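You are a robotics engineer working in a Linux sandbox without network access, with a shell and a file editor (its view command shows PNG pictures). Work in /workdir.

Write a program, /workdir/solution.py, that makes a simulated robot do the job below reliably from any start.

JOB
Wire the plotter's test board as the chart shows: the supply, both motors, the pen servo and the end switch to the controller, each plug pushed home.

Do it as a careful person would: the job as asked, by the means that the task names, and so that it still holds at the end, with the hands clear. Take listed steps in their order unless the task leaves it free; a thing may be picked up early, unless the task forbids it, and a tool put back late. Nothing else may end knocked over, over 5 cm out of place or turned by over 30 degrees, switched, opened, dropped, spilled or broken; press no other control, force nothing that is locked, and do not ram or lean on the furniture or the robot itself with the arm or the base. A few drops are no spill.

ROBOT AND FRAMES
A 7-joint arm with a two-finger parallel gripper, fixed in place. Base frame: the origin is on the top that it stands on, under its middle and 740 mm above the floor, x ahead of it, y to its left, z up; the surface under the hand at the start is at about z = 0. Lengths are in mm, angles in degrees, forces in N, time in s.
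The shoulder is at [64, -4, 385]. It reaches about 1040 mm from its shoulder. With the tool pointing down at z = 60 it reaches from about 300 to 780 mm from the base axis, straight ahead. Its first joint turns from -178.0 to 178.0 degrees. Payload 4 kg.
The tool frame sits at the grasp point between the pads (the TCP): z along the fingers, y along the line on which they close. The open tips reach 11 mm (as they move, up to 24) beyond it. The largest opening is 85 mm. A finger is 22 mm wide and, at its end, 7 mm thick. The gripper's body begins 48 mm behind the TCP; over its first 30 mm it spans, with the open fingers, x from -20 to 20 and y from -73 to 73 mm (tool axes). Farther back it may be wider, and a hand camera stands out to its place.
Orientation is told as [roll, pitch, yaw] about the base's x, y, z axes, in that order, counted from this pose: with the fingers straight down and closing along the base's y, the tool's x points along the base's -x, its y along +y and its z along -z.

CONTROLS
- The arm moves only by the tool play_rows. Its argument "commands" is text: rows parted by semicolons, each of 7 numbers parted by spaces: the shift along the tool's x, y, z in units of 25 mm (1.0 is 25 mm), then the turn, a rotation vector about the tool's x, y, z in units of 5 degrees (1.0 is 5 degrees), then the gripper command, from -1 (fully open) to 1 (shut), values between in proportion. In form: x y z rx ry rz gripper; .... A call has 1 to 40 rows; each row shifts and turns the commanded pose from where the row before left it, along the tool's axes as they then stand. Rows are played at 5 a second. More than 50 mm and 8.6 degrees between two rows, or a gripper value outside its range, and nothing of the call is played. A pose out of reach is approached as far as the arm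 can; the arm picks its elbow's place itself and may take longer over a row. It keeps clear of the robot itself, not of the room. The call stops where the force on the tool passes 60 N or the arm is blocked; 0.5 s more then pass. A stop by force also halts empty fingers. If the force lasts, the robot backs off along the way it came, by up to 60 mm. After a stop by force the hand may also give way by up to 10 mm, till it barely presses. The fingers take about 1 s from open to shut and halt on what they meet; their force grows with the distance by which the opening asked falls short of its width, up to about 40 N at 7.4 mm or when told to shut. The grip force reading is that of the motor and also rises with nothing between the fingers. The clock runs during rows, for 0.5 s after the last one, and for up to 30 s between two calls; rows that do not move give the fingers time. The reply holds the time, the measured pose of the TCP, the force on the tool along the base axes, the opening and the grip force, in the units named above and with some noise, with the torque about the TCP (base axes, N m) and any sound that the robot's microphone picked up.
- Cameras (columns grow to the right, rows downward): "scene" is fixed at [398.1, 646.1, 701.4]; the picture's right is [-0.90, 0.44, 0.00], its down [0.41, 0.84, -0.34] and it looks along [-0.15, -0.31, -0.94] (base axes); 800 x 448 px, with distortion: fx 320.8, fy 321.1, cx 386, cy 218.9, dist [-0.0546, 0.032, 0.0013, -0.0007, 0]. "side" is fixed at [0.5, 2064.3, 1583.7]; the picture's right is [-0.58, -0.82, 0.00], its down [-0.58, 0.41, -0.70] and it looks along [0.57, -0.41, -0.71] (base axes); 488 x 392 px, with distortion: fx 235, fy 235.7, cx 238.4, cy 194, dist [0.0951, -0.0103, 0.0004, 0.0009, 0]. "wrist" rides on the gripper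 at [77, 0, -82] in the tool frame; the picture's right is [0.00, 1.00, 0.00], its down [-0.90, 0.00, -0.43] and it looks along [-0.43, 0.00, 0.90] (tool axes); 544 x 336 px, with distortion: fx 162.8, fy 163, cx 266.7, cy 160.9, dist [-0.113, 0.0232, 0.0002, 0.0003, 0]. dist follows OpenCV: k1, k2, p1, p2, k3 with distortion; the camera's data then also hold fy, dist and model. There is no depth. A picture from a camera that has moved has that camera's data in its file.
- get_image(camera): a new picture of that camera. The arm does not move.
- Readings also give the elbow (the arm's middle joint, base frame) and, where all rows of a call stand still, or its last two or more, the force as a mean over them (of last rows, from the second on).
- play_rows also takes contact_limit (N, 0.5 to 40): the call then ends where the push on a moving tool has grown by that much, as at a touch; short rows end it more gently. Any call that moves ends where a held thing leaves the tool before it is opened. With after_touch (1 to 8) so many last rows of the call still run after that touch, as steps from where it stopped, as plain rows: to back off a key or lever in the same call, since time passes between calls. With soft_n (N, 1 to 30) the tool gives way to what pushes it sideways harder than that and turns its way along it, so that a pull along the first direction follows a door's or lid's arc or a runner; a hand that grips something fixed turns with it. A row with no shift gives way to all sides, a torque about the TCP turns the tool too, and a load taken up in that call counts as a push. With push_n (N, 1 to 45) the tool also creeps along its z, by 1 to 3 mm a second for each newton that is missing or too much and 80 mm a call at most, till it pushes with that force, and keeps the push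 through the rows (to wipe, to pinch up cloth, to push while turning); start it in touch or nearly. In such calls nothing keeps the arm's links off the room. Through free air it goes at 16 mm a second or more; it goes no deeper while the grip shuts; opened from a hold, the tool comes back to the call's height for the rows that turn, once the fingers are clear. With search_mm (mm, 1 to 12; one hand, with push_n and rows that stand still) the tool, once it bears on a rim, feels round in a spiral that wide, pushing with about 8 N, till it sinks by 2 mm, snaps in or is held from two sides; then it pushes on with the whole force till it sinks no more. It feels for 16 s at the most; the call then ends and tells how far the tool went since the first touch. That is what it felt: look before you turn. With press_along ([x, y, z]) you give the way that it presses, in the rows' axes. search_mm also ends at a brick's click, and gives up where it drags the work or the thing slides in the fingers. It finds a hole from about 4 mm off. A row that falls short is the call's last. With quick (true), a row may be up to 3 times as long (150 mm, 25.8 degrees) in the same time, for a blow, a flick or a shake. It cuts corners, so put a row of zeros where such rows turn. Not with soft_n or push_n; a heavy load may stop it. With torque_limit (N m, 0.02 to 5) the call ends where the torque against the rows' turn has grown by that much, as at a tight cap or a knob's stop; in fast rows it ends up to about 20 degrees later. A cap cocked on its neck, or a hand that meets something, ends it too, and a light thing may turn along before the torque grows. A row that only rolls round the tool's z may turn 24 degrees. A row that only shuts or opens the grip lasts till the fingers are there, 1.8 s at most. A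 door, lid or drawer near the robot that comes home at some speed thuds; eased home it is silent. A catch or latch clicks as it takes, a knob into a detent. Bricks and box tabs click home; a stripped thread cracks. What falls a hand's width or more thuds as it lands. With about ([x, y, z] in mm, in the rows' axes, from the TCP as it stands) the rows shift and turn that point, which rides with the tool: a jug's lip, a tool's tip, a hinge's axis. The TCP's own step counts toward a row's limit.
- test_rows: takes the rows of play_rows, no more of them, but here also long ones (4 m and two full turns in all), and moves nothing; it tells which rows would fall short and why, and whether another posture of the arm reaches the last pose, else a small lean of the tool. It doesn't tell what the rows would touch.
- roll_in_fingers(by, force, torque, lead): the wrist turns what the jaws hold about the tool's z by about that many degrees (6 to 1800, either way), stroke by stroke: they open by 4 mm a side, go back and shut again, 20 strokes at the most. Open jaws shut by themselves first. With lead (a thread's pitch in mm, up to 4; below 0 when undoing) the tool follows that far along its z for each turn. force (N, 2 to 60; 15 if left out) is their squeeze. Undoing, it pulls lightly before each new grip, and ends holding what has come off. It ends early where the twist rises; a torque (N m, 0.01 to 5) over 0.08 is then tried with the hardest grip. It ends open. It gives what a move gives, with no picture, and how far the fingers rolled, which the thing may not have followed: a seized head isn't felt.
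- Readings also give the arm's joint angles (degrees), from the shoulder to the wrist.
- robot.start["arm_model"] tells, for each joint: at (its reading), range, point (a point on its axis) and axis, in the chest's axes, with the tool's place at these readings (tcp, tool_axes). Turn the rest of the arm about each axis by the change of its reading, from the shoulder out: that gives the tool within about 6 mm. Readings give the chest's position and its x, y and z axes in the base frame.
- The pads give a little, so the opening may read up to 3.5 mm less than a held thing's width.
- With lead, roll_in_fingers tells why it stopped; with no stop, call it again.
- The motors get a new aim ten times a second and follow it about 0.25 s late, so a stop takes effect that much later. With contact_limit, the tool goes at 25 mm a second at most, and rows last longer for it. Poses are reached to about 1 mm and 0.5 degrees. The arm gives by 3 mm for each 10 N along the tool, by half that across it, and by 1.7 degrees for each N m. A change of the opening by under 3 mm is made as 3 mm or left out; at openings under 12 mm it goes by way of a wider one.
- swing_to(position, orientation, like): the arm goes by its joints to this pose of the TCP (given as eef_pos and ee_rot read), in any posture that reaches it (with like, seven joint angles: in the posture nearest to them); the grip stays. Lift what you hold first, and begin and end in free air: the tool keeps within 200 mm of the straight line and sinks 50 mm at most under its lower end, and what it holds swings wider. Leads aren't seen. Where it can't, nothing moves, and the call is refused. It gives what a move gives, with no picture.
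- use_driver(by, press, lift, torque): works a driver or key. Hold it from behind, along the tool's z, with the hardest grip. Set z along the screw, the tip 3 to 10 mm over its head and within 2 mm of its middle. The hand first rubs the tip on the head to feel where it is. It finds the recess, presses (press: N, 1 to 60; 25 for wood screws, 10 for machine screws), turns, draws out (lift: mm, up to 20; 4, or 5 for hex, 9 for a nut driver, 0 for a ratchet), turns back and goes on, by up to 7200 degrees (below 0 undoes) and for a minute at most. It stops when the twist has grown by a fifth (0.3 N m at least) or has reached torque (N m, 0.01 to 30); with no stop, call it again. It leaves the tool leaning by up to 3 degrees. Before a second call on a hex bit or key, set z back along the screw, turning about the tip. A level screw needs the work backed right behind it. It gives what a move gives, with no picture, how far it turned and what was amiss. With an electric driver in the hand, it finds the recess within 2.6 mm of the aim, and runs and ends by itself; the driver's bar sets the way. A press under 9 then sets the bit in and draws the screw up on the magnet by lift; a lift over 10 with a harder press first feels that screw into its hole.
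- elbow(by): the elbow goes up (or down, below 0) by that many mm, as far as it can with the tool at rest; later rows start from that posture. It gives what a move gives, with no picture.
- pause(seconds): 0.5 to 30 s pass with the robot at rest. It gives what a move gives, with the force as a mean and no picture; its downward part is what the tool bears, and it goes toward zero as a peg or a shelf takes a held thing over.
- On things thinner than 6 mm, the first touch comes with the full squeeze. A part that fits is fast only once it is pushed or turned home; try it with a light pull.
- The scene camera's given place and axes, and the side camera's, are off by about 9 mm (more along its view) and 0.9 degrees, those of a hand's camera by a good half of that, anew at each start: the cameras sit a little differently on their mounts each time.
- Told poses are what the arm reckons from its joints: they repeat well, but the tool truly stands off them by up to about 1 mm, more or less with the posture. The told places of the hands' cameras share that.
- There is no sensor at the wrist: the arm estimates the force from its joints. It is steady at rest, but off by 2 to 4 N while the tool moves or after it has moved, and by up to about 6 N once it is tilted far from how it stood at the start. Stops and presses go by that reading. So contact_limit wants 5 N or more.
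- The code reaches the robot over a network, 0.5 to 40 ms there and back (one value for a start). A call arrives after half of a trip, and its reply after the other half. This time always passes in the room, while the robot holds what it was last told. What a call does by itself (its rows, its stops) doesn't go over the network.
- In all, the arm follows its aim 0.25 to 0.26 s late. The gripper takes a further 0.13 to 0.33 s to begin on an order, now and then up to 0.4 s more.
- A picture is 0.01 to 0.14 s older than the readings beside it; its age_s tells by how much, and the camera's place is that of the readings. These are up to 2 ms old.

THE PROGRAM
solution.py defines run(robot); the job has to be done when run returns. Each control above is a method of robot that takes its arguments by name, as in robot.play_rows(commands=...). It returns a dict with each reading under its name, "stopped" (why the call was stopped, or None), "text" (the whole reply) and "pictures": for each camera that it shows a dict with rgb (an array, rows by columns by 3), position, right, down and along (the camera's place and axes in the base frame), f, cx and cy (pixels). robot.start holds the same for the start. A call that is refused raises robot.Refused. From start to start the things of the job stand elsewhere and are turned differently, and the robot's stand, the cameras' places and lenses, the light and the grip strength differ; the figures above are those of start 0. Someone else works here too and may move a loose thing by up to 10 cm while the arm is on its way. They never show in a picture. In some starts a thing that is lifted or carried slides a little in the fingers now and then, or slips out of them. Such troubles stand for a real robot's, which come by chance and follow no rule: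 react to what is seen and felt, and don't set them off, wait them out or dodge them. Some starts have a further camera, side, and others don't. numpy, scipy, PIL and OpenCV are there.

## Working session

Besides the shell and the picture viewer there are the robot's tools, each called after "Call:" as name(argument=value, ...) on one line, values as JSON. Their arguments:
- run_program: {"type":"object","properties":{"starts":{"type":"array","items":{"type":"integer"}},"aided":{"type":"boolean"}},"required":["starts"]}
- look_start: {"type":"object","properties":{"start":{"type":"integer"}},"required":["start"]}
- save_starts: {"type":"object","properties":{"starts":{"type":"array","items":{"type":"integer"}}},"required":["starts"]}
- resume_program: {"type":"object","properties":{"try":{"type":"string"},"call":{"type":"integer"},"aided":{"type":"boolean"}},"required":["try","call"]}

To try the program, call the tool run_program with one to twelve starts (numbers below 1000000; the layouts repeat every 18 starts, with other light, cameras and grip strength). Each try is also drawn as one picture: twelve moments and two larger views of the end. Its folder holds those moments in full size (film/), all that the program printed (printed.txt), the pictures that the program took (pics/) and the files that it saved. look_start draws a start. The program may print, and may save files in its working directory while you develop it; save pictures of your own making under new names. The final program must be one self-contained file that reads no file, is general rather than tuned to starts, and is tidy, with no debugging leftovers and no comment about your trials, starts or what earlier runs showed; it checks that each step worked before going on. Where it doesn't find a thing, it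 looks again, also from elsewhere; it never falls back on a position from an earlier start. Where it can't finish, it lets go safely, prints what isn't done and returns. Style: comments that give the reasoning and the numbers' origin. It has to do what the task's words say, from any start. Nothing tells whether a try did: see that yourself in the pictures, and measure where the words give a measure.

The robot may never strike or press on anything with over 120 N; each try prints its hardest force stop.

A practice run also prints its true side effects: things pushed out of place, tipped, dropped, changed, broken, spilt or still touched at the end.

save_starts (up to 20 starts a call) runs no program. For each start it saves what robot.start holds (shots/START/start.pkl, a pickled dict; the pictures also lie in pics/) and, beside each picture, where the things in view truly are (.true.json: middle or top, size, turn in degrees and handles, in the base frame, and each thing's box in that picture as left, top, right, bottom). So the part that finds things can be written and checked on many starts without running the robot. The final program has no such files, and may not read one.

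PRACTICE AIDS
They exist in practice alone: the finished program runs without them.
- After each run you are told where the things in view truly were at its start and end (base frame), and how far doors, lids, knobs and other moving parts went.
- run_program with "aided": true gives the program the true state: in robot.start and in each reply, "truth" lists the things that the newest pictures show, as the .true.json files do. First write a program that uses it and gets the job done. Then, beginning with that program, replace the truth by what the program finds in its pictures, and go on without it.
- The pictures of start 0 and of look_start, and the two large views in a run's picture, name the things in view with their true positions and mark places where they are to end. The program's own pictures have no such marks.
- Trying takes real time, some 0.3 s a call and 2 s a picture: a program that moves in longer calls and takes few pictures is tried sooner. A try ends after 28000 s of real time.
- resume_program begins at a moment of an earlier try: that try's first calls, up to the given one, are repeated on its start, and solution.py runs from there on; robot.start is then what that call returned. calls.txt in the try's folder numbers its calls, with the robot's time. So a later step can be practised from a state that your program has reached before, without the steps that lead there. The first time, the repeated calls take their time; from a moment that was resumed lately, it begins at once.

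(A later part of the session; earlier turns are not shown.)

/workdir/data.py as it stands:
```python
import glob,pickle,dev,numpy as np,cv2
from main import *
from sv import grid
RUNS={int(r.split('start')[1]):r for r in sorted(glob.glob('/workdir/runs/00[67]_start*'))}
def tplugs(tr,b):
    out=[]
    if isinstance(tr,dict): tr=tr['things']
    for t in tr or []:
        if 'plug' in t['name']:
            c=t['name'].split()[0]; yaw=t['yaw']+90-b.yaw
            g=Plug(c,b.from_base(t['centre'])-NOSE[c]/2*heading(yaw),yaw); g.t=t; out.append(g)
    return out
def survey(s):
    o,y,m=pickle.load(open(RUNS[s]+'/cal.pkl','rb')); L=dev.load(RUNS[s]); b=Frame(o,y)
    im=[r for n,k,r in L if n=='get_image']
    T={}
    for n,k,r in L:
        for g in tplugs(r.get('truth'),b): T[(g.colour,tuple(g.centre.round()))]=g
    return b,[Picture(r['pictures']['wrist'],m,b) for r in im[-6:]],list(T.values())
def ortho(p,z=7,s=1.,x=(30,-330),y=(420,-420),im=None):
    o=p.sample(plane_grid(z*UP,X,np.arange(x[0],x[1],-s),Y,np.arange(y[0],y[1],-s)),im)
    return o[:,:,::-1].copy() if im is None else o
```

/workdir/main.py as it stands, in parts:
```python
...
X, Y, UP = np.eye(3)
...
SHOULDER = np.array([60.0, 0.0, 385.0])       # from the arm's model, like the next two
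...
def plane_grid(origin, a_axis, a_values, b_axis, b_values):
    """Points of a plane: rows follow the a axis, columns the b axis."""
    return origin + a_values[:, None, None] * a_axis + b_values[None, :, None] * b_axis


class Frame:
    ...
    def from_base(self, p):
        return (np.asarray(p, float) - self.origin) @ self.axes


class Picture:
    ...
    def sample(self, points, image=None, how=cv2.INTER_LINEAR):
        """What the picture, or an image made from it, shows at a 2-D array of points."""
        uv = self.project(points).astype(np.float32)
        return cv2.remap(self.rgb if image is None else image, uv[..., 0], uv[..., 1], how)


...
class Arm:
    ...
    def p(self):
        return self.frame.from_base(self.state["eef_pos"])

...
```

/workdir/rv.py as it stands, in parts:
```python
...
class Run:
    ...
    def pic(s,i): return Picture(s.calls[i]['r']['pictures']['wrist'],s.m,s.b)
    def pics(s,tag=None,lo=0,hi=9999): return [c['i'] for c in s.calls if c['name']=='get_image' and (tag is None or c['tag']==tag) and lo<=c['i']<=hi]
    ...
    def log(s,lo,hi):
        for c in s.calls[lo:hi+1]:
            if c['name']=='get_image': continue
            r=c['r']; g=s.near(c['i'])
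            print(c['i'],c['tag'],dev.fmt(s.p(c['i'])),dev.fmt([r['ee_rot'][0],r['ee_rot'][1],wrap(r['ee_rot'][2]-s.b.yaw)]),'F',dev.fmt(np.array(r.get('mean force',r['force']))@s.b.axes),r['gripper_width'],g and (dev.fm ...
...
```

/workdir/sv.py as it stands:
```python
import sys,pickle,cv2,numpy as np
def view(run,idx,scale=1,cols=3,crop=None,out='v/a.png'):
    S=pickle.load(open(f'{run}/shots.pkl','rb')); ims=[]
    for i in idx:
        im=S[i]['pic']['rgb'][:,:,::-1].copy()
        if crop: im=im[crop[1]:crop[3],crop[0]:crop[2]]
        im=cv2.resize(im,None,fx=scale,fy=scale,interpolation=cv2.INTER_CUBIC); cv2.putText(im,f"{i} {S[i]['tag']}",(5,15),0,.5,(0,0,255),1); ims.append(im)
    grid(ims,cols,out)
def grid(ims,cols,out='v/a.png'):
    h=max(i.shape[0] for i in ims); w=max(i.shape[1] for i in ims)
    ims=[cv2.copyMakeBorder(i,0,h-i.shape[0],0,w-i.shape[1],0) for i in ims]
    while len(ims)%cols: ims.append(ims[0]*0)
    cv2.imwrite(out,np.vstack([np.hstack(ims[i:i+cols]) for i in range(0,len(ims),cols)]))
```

View /workdir/v/a.png

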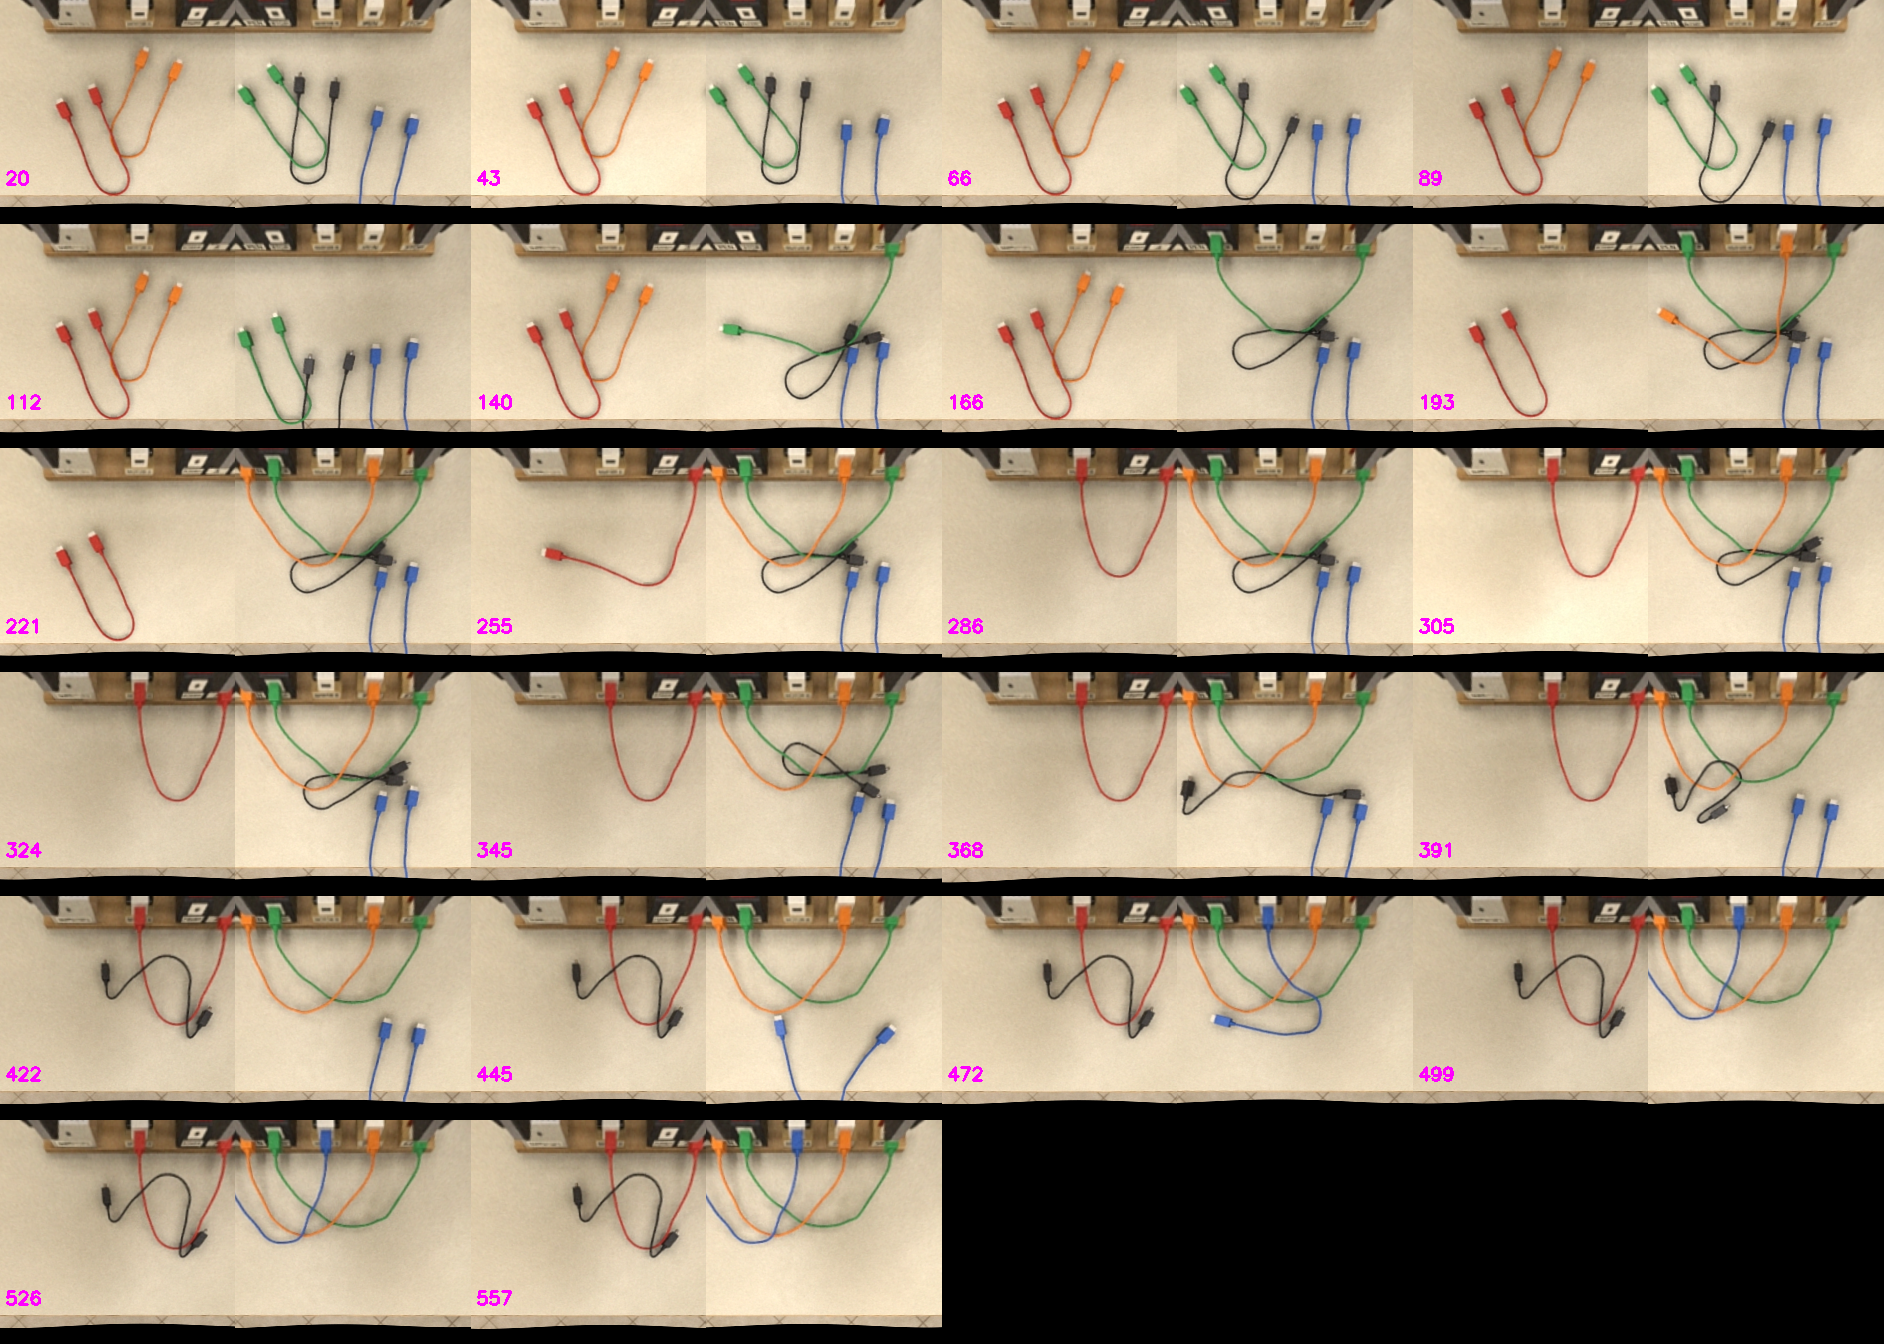

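View /workdir/v/b.png

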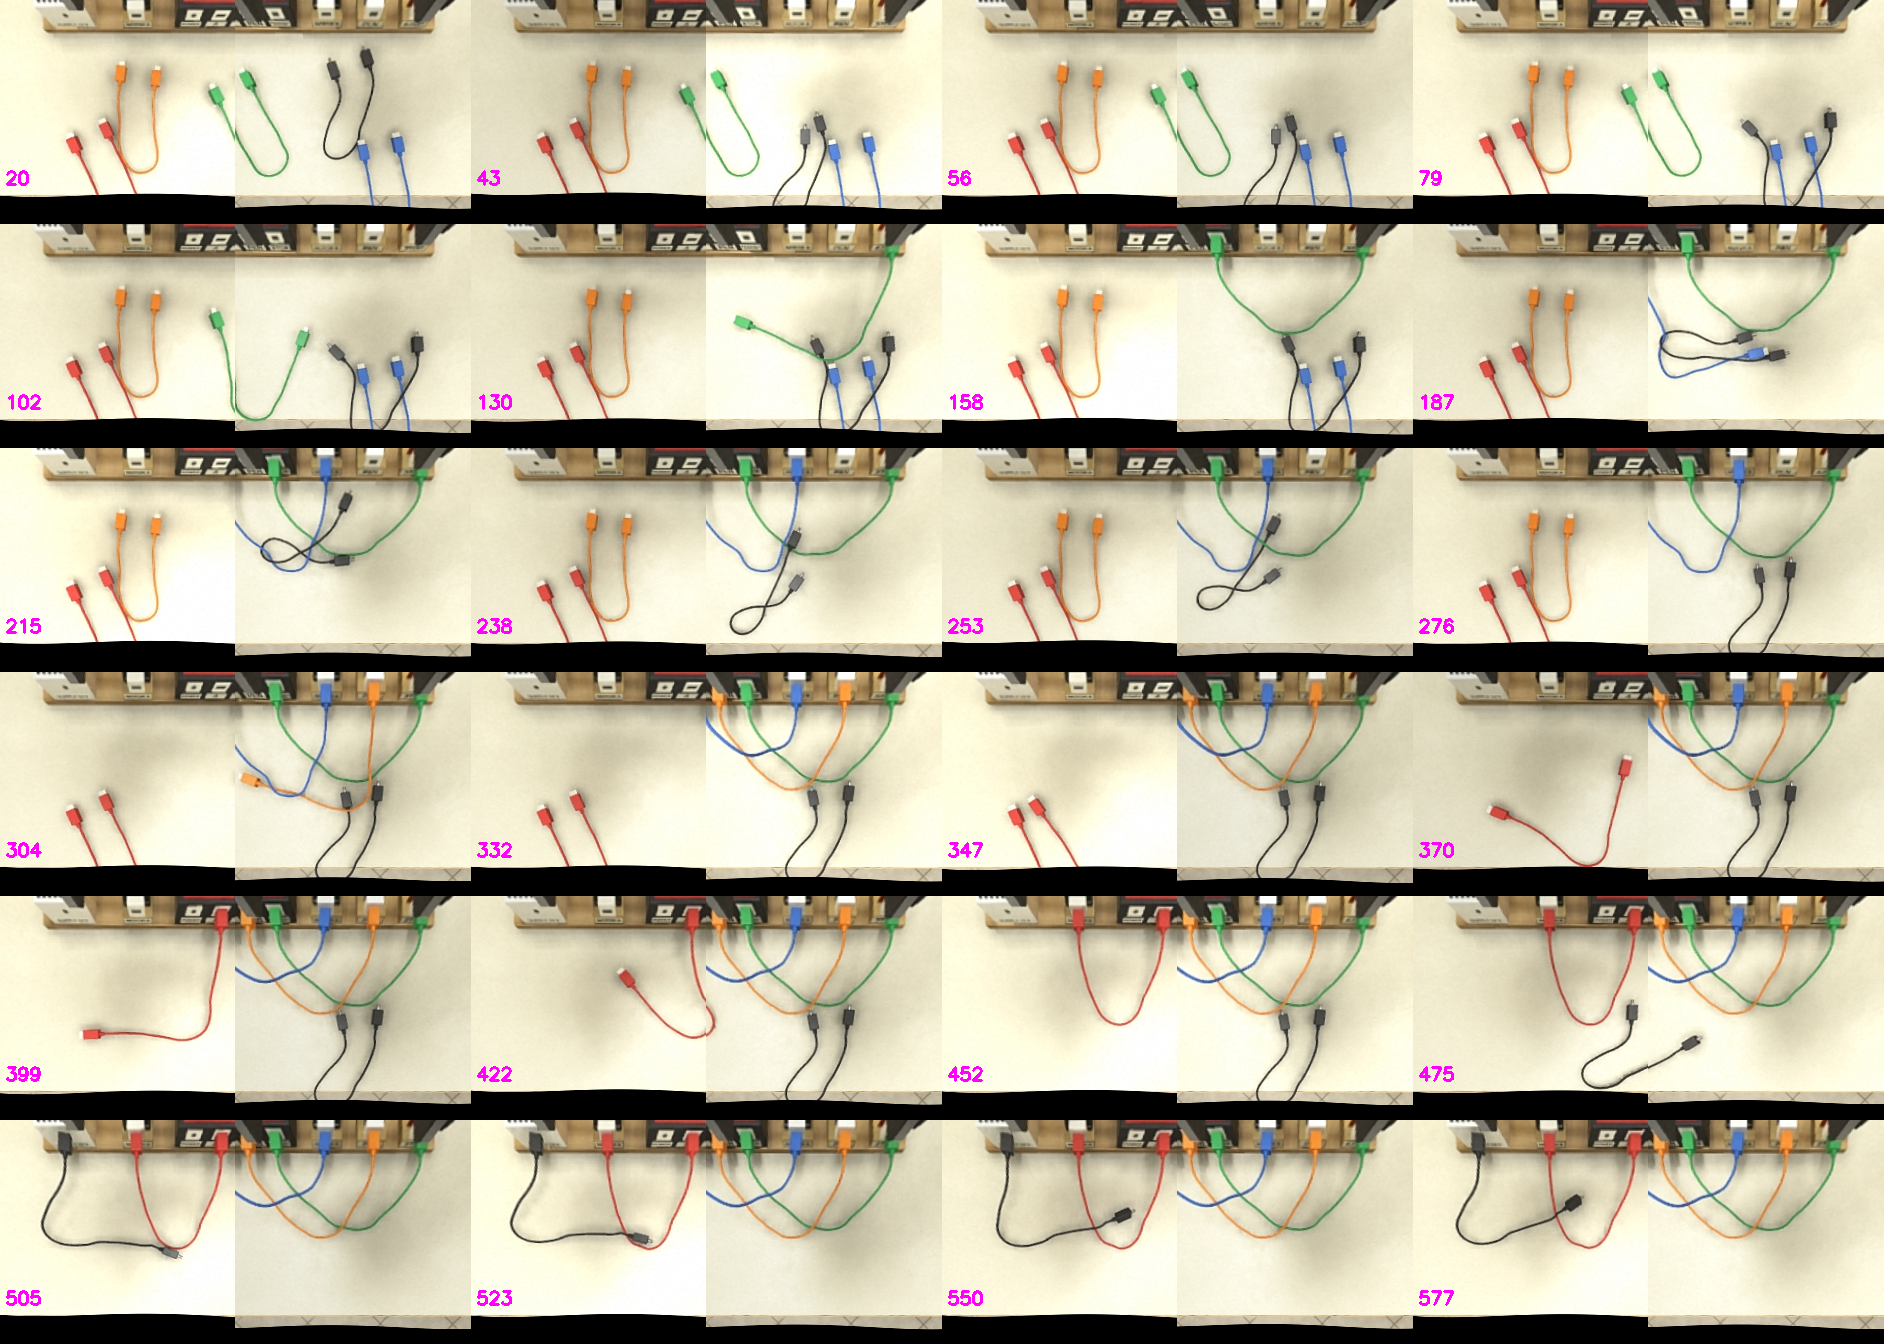

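View /workdir/v/c.png

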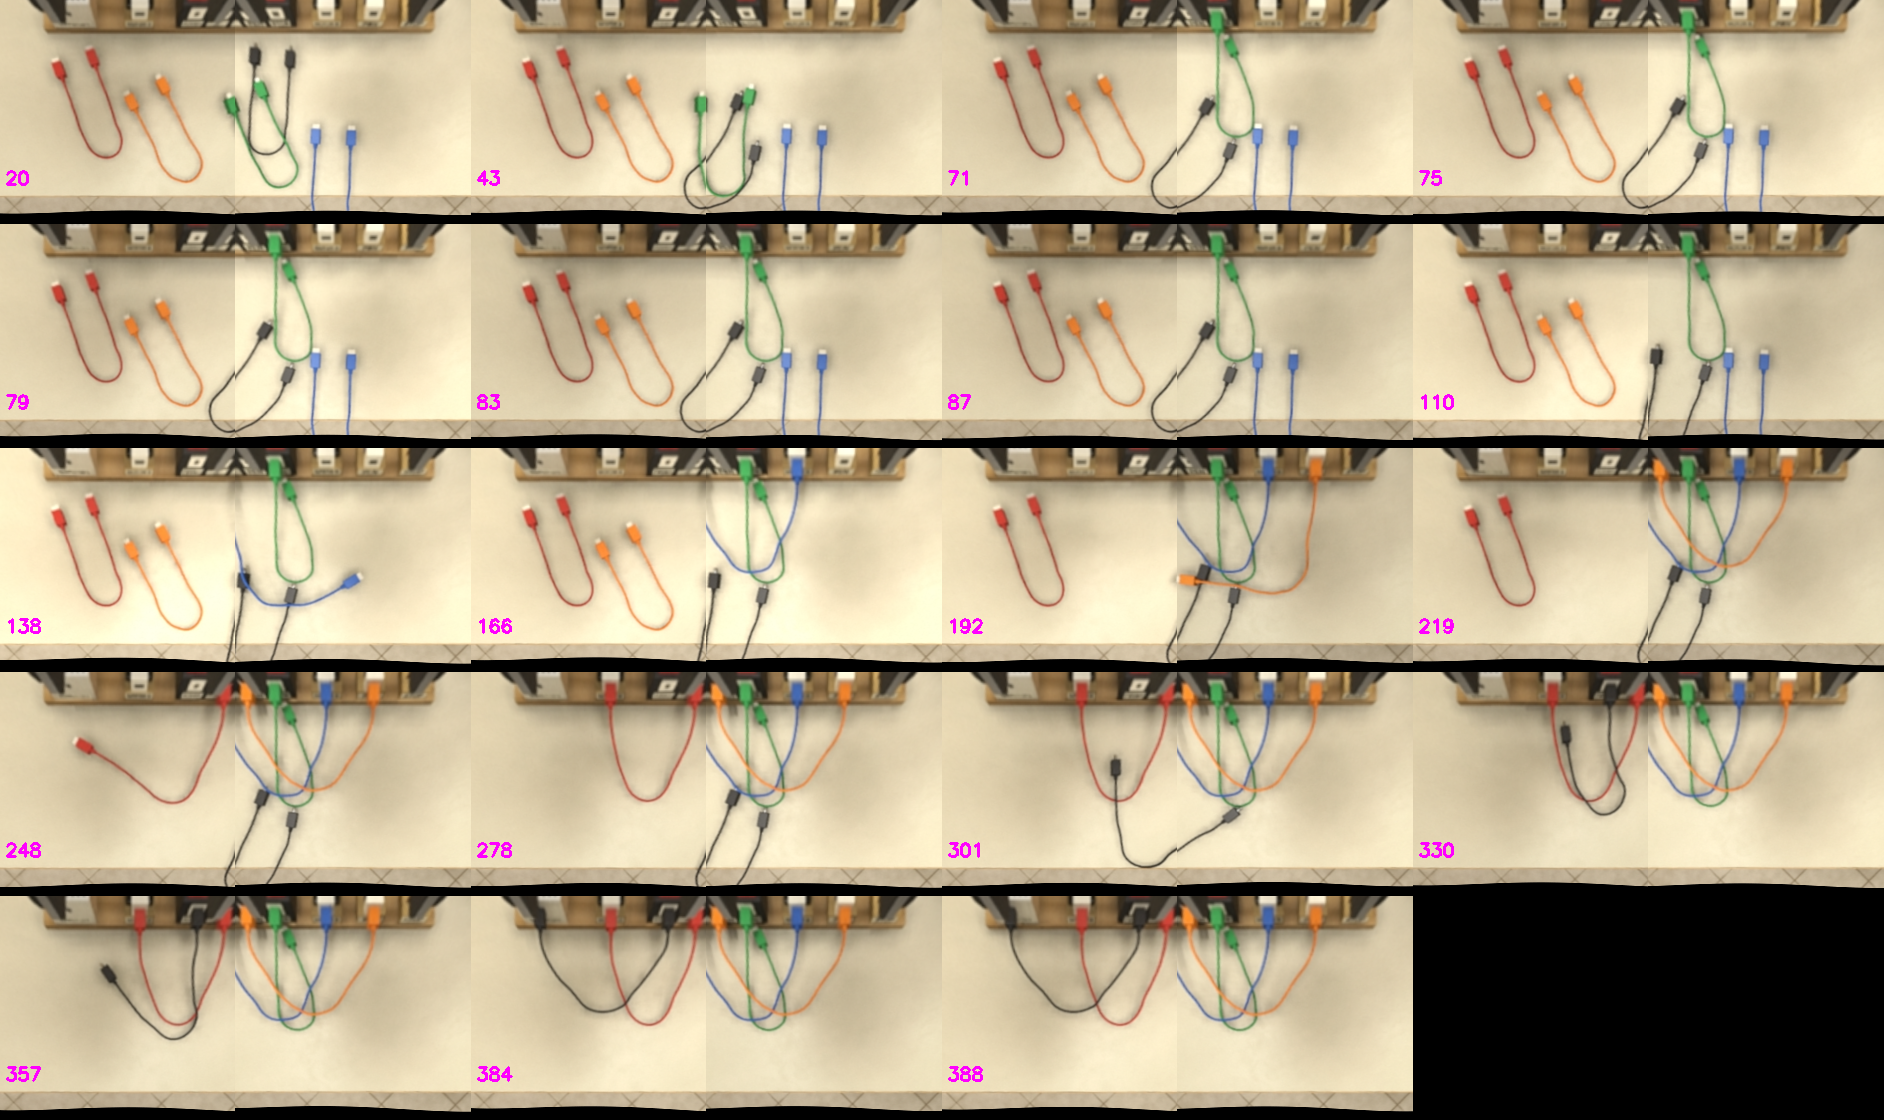

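```bash
cd /workdir && grep -h '!' runs/01[23]_*/trace.txt | grep -v "snap" | cut -c1-200 | head -20; echo; grep -n -B8 -A2 free_hand runs/013_start33/trace.txt | cut -c1-220; python3 - <<'E'
import rv
R=rv.Run('013_start33')
R.log(338,346); print(); R.log(512,522)
E
```

```text
[250 370s]    ! reach houlder); short by 8.0 mm and 0.0 degrees) joints allow a turn about the tool's z of: [190.0, -160.0] chest position: [0.2, -0.1, 384.8] chest axes: [[1.0, 0.0, 0.0], [0.0, 1.0, 
[251 372s]    ! reach oulder); short by 18.0 mm and 1.0 degrees) joints allow a turn about the tool's z of: [190.0, -160.0] chest position: [0.2, -0.1, 384.8] chest axes: [[1.0, 0.0, 0.0], [0.0, 1.0, 
[252 374s]    ! reach houlder); short by 4.0 mm and 0.0 degrees) joints allow a turn about the tool's z of: [190.0, -160.0] chest position: [0.2, -0.1, 384.8] chest axes: [[1.0, 0.0, 0.0], [0.0, 1.0, 
[416 629s]    ! play_rows None stopped in row 4: the held thing left the tool; the commanded pose is now the measured one
[417 630s]    ! play_rows pop None
[472 718s]    ! play_rows pop None
[856 1274s]    ! play_rows pop None
[1412 2084s]    ! play_rows thud None
[1587 2329s]    ! play_rows thud None
[1630 2388s]    ! play_rows thud None
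[1673 2448s]    ! play_rows thud None
[1716 2508s]    ! play_rows thud None
[340 533s]    ! play_rows None stopped in row 1: the held thing left the tool; the commanded pose is now the measured one
[513 788s]    ! play_rows None stopped in row 5: the held thing left the tool; the commanded pose is now the measured one
[574 880s]    ! play_rows thud None
[628 952s]    ! play_rows thud None
[655 989s]    ! play_rows thud None

149-[327 514s] act True
150-[332 520s] __init__ <red -170.6,219.3 yaw24 s0.83 m1.03> <red -195.3,274.1 yaw24 s0.83 m1.03> <black -155.8,-240.5 yaw-6 s0.93 m0.96> <black -163.7,-180.5 yaw12 s0.86 m0.93>
151-[332 520s] search ()
152-[332 520s] order (red,black)
153-[332 520s] choose (<red -170.6,219.3 yaw24 s0.83 m1.03>,controller A,None,())
154-[334 525s] hover_over (0,0,20) <red -170.4,220.1 yaw26 s0.89 m1.05>
155-[338 531s] touch_down -0.8
156-[340 533s]    ! play_rows None stopped in row 1: the held thing left the tool; the commanded pose is now the measured one
157:[343 538s] free_hand
158-[347 543s] __init__ <red -179.4,238.7 yaw36 s0.84 m1.03> <red -195.4,274.1 yaw24 s0.83 m1.03> <black -156.3,-240.8 yaw-8 s0.94 m0.95> <black -164.4,-180.9 yaw12 s0.87 m0.94>
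159-[347 543s] search ()
--
230-[500 769s] act True
231-[505 775s] __init__ <black -174.8,111.6 yaw-111 s0.70 m0.82>
232-[505 775s] search ()
233-[505 775s] order (black)
234-[505 775s] choose (<black -174.8,111.6 yaw-111 s0.70 m0.82>,controller POWER,None,())
235-[507 779s] hover_over (0,4,0) <black -174.9,111.4 yaw-111 s0.85 m0.92>
236-[511 785s] touch_down -0.3
237-[513 788s]    ! play_rows None stopped in row 5: the held thing left the tool; the commanded pose is now the measured one
238:[518 798s] free_hand
239-[523 806s] __init__ <black -151.0,112.2 yaw-106 s0.80 m0.88>
240-[523 806s] search ()
338 touch_down (-169.1,211.8,29.1) (19.9,0.0,25.6) F (0.1,-0.7,-0.0) 23.2 ('(-170.3,219.0,7.0)', 90, [0.0, 13.0], 24)  
339 touch_down (-168.2,213.0,30.3) (19.9,0.0,25.6) F (-0.9,-1.3,0.2) 23.2 ('(-170.3,219.0,7.0)', 90, [0.0, 13.0], 24)  
340 touch_down (-168.5,212.5,29.3) (20.0,-0.1,25.5) F (-0.3,-1.1,1.0) 0.0 ('(-177.9,238.3,7.0)', 90, [0.0, 13.0], 35)  stopped in row 1: the held thi
341 free_hand (-168.0,212.1,134.9) (20.0,-0.1,25.5) F (0.9,0.0,1.0) 0.0 ('(-177.9,238.3,7.0)', 90, [0.0, 13.0], 35)  
342 free_hand (-168.9,211.9,134.7) (20.0,-0.1,25.5) F (0.2,0.4,1.1) 26.7 ('(-177.9,238.3,7.0)', 90, [0.0, 13.0], 35)  
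343 free_hand (-163.5,201.1,167.6) (20.1,-0.1,25.5) F (0.2,-0.1,1.1) 26.7 ('(-177.9,238.3,7.0)', 90, [0.0, 13.0], 35)  
344 __init__ (-91.6,133.0,200.3) (0.0,0.2,0.3) F (0.9,-0.8,0.9) 85.3 ('(-13.5,-0.3,43.0)', 86, [35.0, 51.0], 0)  
346 __init__ (-111.7,-170.9,199.8) (0.0,0.2,-0.2) F (1.0,-0.9,0.0) 85.3 ('(-13.4,-154.1,41.0)', 93, [34.0, 49.0], -3)  

512 touch_down (-173.9,113.2,25.5) (0.2,4.0,-111.2) F (0.1,-0.1,0.4) 28.4 ('(-180.7,109.3,9.0)', 92, [0.0, 17.0], -22)  
513 touch_down (-172.4,113.2,26.8) (0.3,4.1,-111.2) F (2.0,-0.1,1.2) 13.5 ('(-179.4,110.9,10.0)', 92, [1.0, 18.0], -31)  stopped in row 5: the held thi
514 free_hand (-173.1,112.9,135.2) (0.3,4.0,-111.2) F (0.2,-1.3,0.5) 13.2 ('(-179.8,109.1,118.0)', 92, [110.0, 127.0], -20)  
515 free_hand (-150.7,113.4,69.9) (-0.1,0.2,-111.2) F (-0.2,-0.9,-1.2) 13.2 ('(-157.7,109.4,53.0)', 96, [44.0, 63.0], -24)  
516 free_hand (-150.5,113.1,27.7) (-0.1,0.2,-111.2) F (0.0,-1.1,2.1) 13.2 ('(-157.7,109.4,11.0)', 96, [1.0, 21.0], -24)  stopped in row 13: the force o
517 free_hand (-150.5,113.2,27.7) (-0.1,0.2,-111.2) F (0.3,-1.1,1.5) 26.7 ('(-149.4,113.0,9.0)', 90, [0.0, 17.0], -105)  
518 free_hand (-150.2,112.3,62.9) (-0.1,0.2,-111.2) F (1.3,-1.4,-0.8) 26.7 ('(-149.4,113.0,9.0)', 90, [0.0, 17.0], -105)  
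519 __init__ (-150.7,112.4,105.1) (-0.1,0.2,-111.2) F (-1.2,-1.8,1.3) 26.7 ('(-149.4,113.0,9.0)', 90, [0.0, 17.0], -105)  
520 __init__ (-91.2,132.4,200.3) (0.2,0.0,-0.1) F (-0.5,-1.7,1.4) 85.3 ('(-12.6,164.7,42.0)', 91, [35.0, 49.0], 0)  
522 __init__ (-109.4,-169.8,201.1) (-0.2,0.0,-0.1) F (0.8,-0.9,0.7) 85.3 ('(-13.4,-152.9,42.0)', 91, [35.0, 49.0], -6)  
```

```bash
cd /workdir && python3 - <<'E'
import rv,glob,cv2,numpy as np
from data import ortho
from sv import grid
from main import *
runs={}
for r in sorted(glob.glob('runs/01[23]_start*')):
    runs[int(r.split('start')[1])%18]=r
ims=[]
for k in sorted(runs):
    R=rv.Run(runs[k]); I=R.pics('__init__')[:2]
    P=sorted([R.pic(i) for i in I],key=lambda p:-p.place[1]); A,C=[ortho(p,s=1.3,x=(10,-330),y=(400,-400)) for p in P]; w=A.shape[1]//2
    im=np.hstack([A[:,:w],C[:,w:]]); cv2.putText(im,str(k),(5,im.shape[0]-40),0,.8,(255,0,255),2); ims.append(im)
    print(k,R.b.from_base(SHOULDER).round(),round(R.b.yaw))
grid(ims,3,'v/a.png')
E
```

```text
0 [ 184. -441.  386.] -90
1 [ 143. -358.  386.] -135
2 [ 190. -456.  385.] -135
3 [ 142. -457.  385.] -135
4 [ 140. -408.  385.] -135
5 [ 141. -458.  385.] -135
6 [ 283. -439.  384.] -90
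7 [ 184. -440.  386.] -90
8 [ 183. -440.  384.] -90
9 [ 190. -356.  385.] -135
10 [ 225. -399.  385.] -180
11 [ 284. -390.  385.] -90
12 [  92. -457.  385.] -135
13 [ 193. -357.  385.] -135
14 [ 143. -458.  386.] -135
15 [ 224. -500.  385.] -180
17 [ 141. -458.  385.] -135
```

View /workdir/v/a.png

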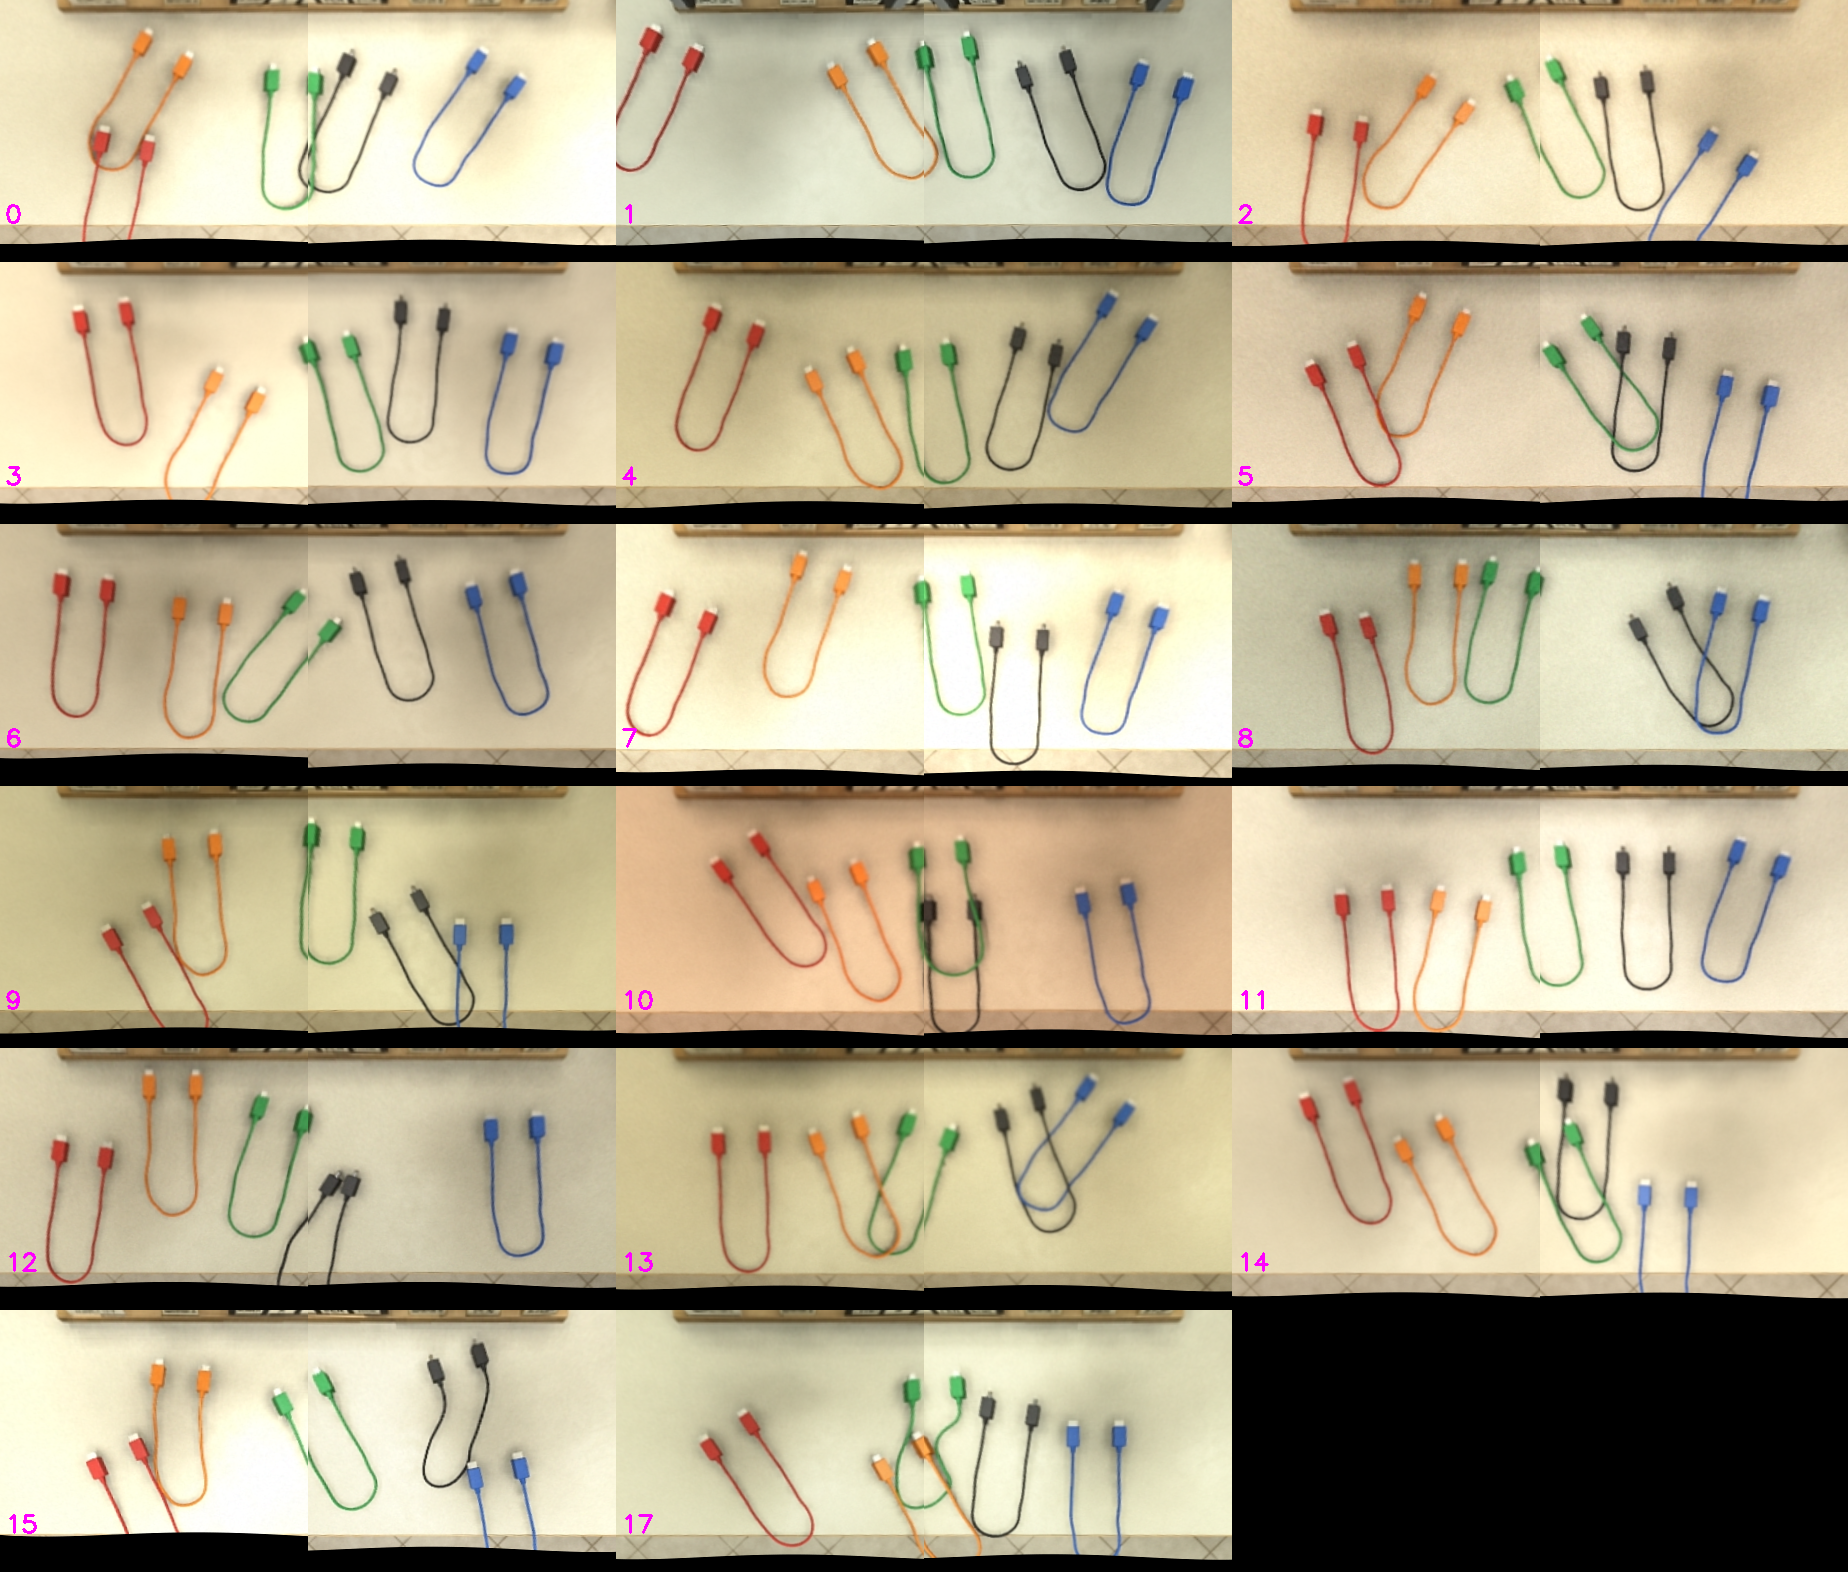

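```bash
cd /workdir && python3 - <<'E'
import rv,glob,cv2,numpy as np
from data import ortho
from sv import grid
from main import *
runs={}
for r in sorted(glob.glob('runs/01[23]_start*')):
    runs[int(r.split('start')[1])%18]=r
ims=[]
for k,y in ((0,250),(0,0),(5,-90),(5,180),(8,-210),(9,-170),(10,-40),(13,60),(13,-170),(14,-40),(17,20),(15,-170)):
    R=rv.Run(runs[k]); I=R.pics('__init__')[:2]
    p=min([R.pic(i) for i in I],key=lambda p:abs(p.place[1]-y))
    im=p.sample(plane_grid(3*UP,X,np.arange(-60,-300,-.4),Y,np.arange(y+90,y-90,-.4)),None,cv2.INTER_CUBIC)[:,:,::-1].copy()
    cv2.putText(im,str(k),(5,30),0,.8,(255,0,255),2); ims.append(im)
grid(ims,4,'v/a.png')
E
```

```text
(no output)
```

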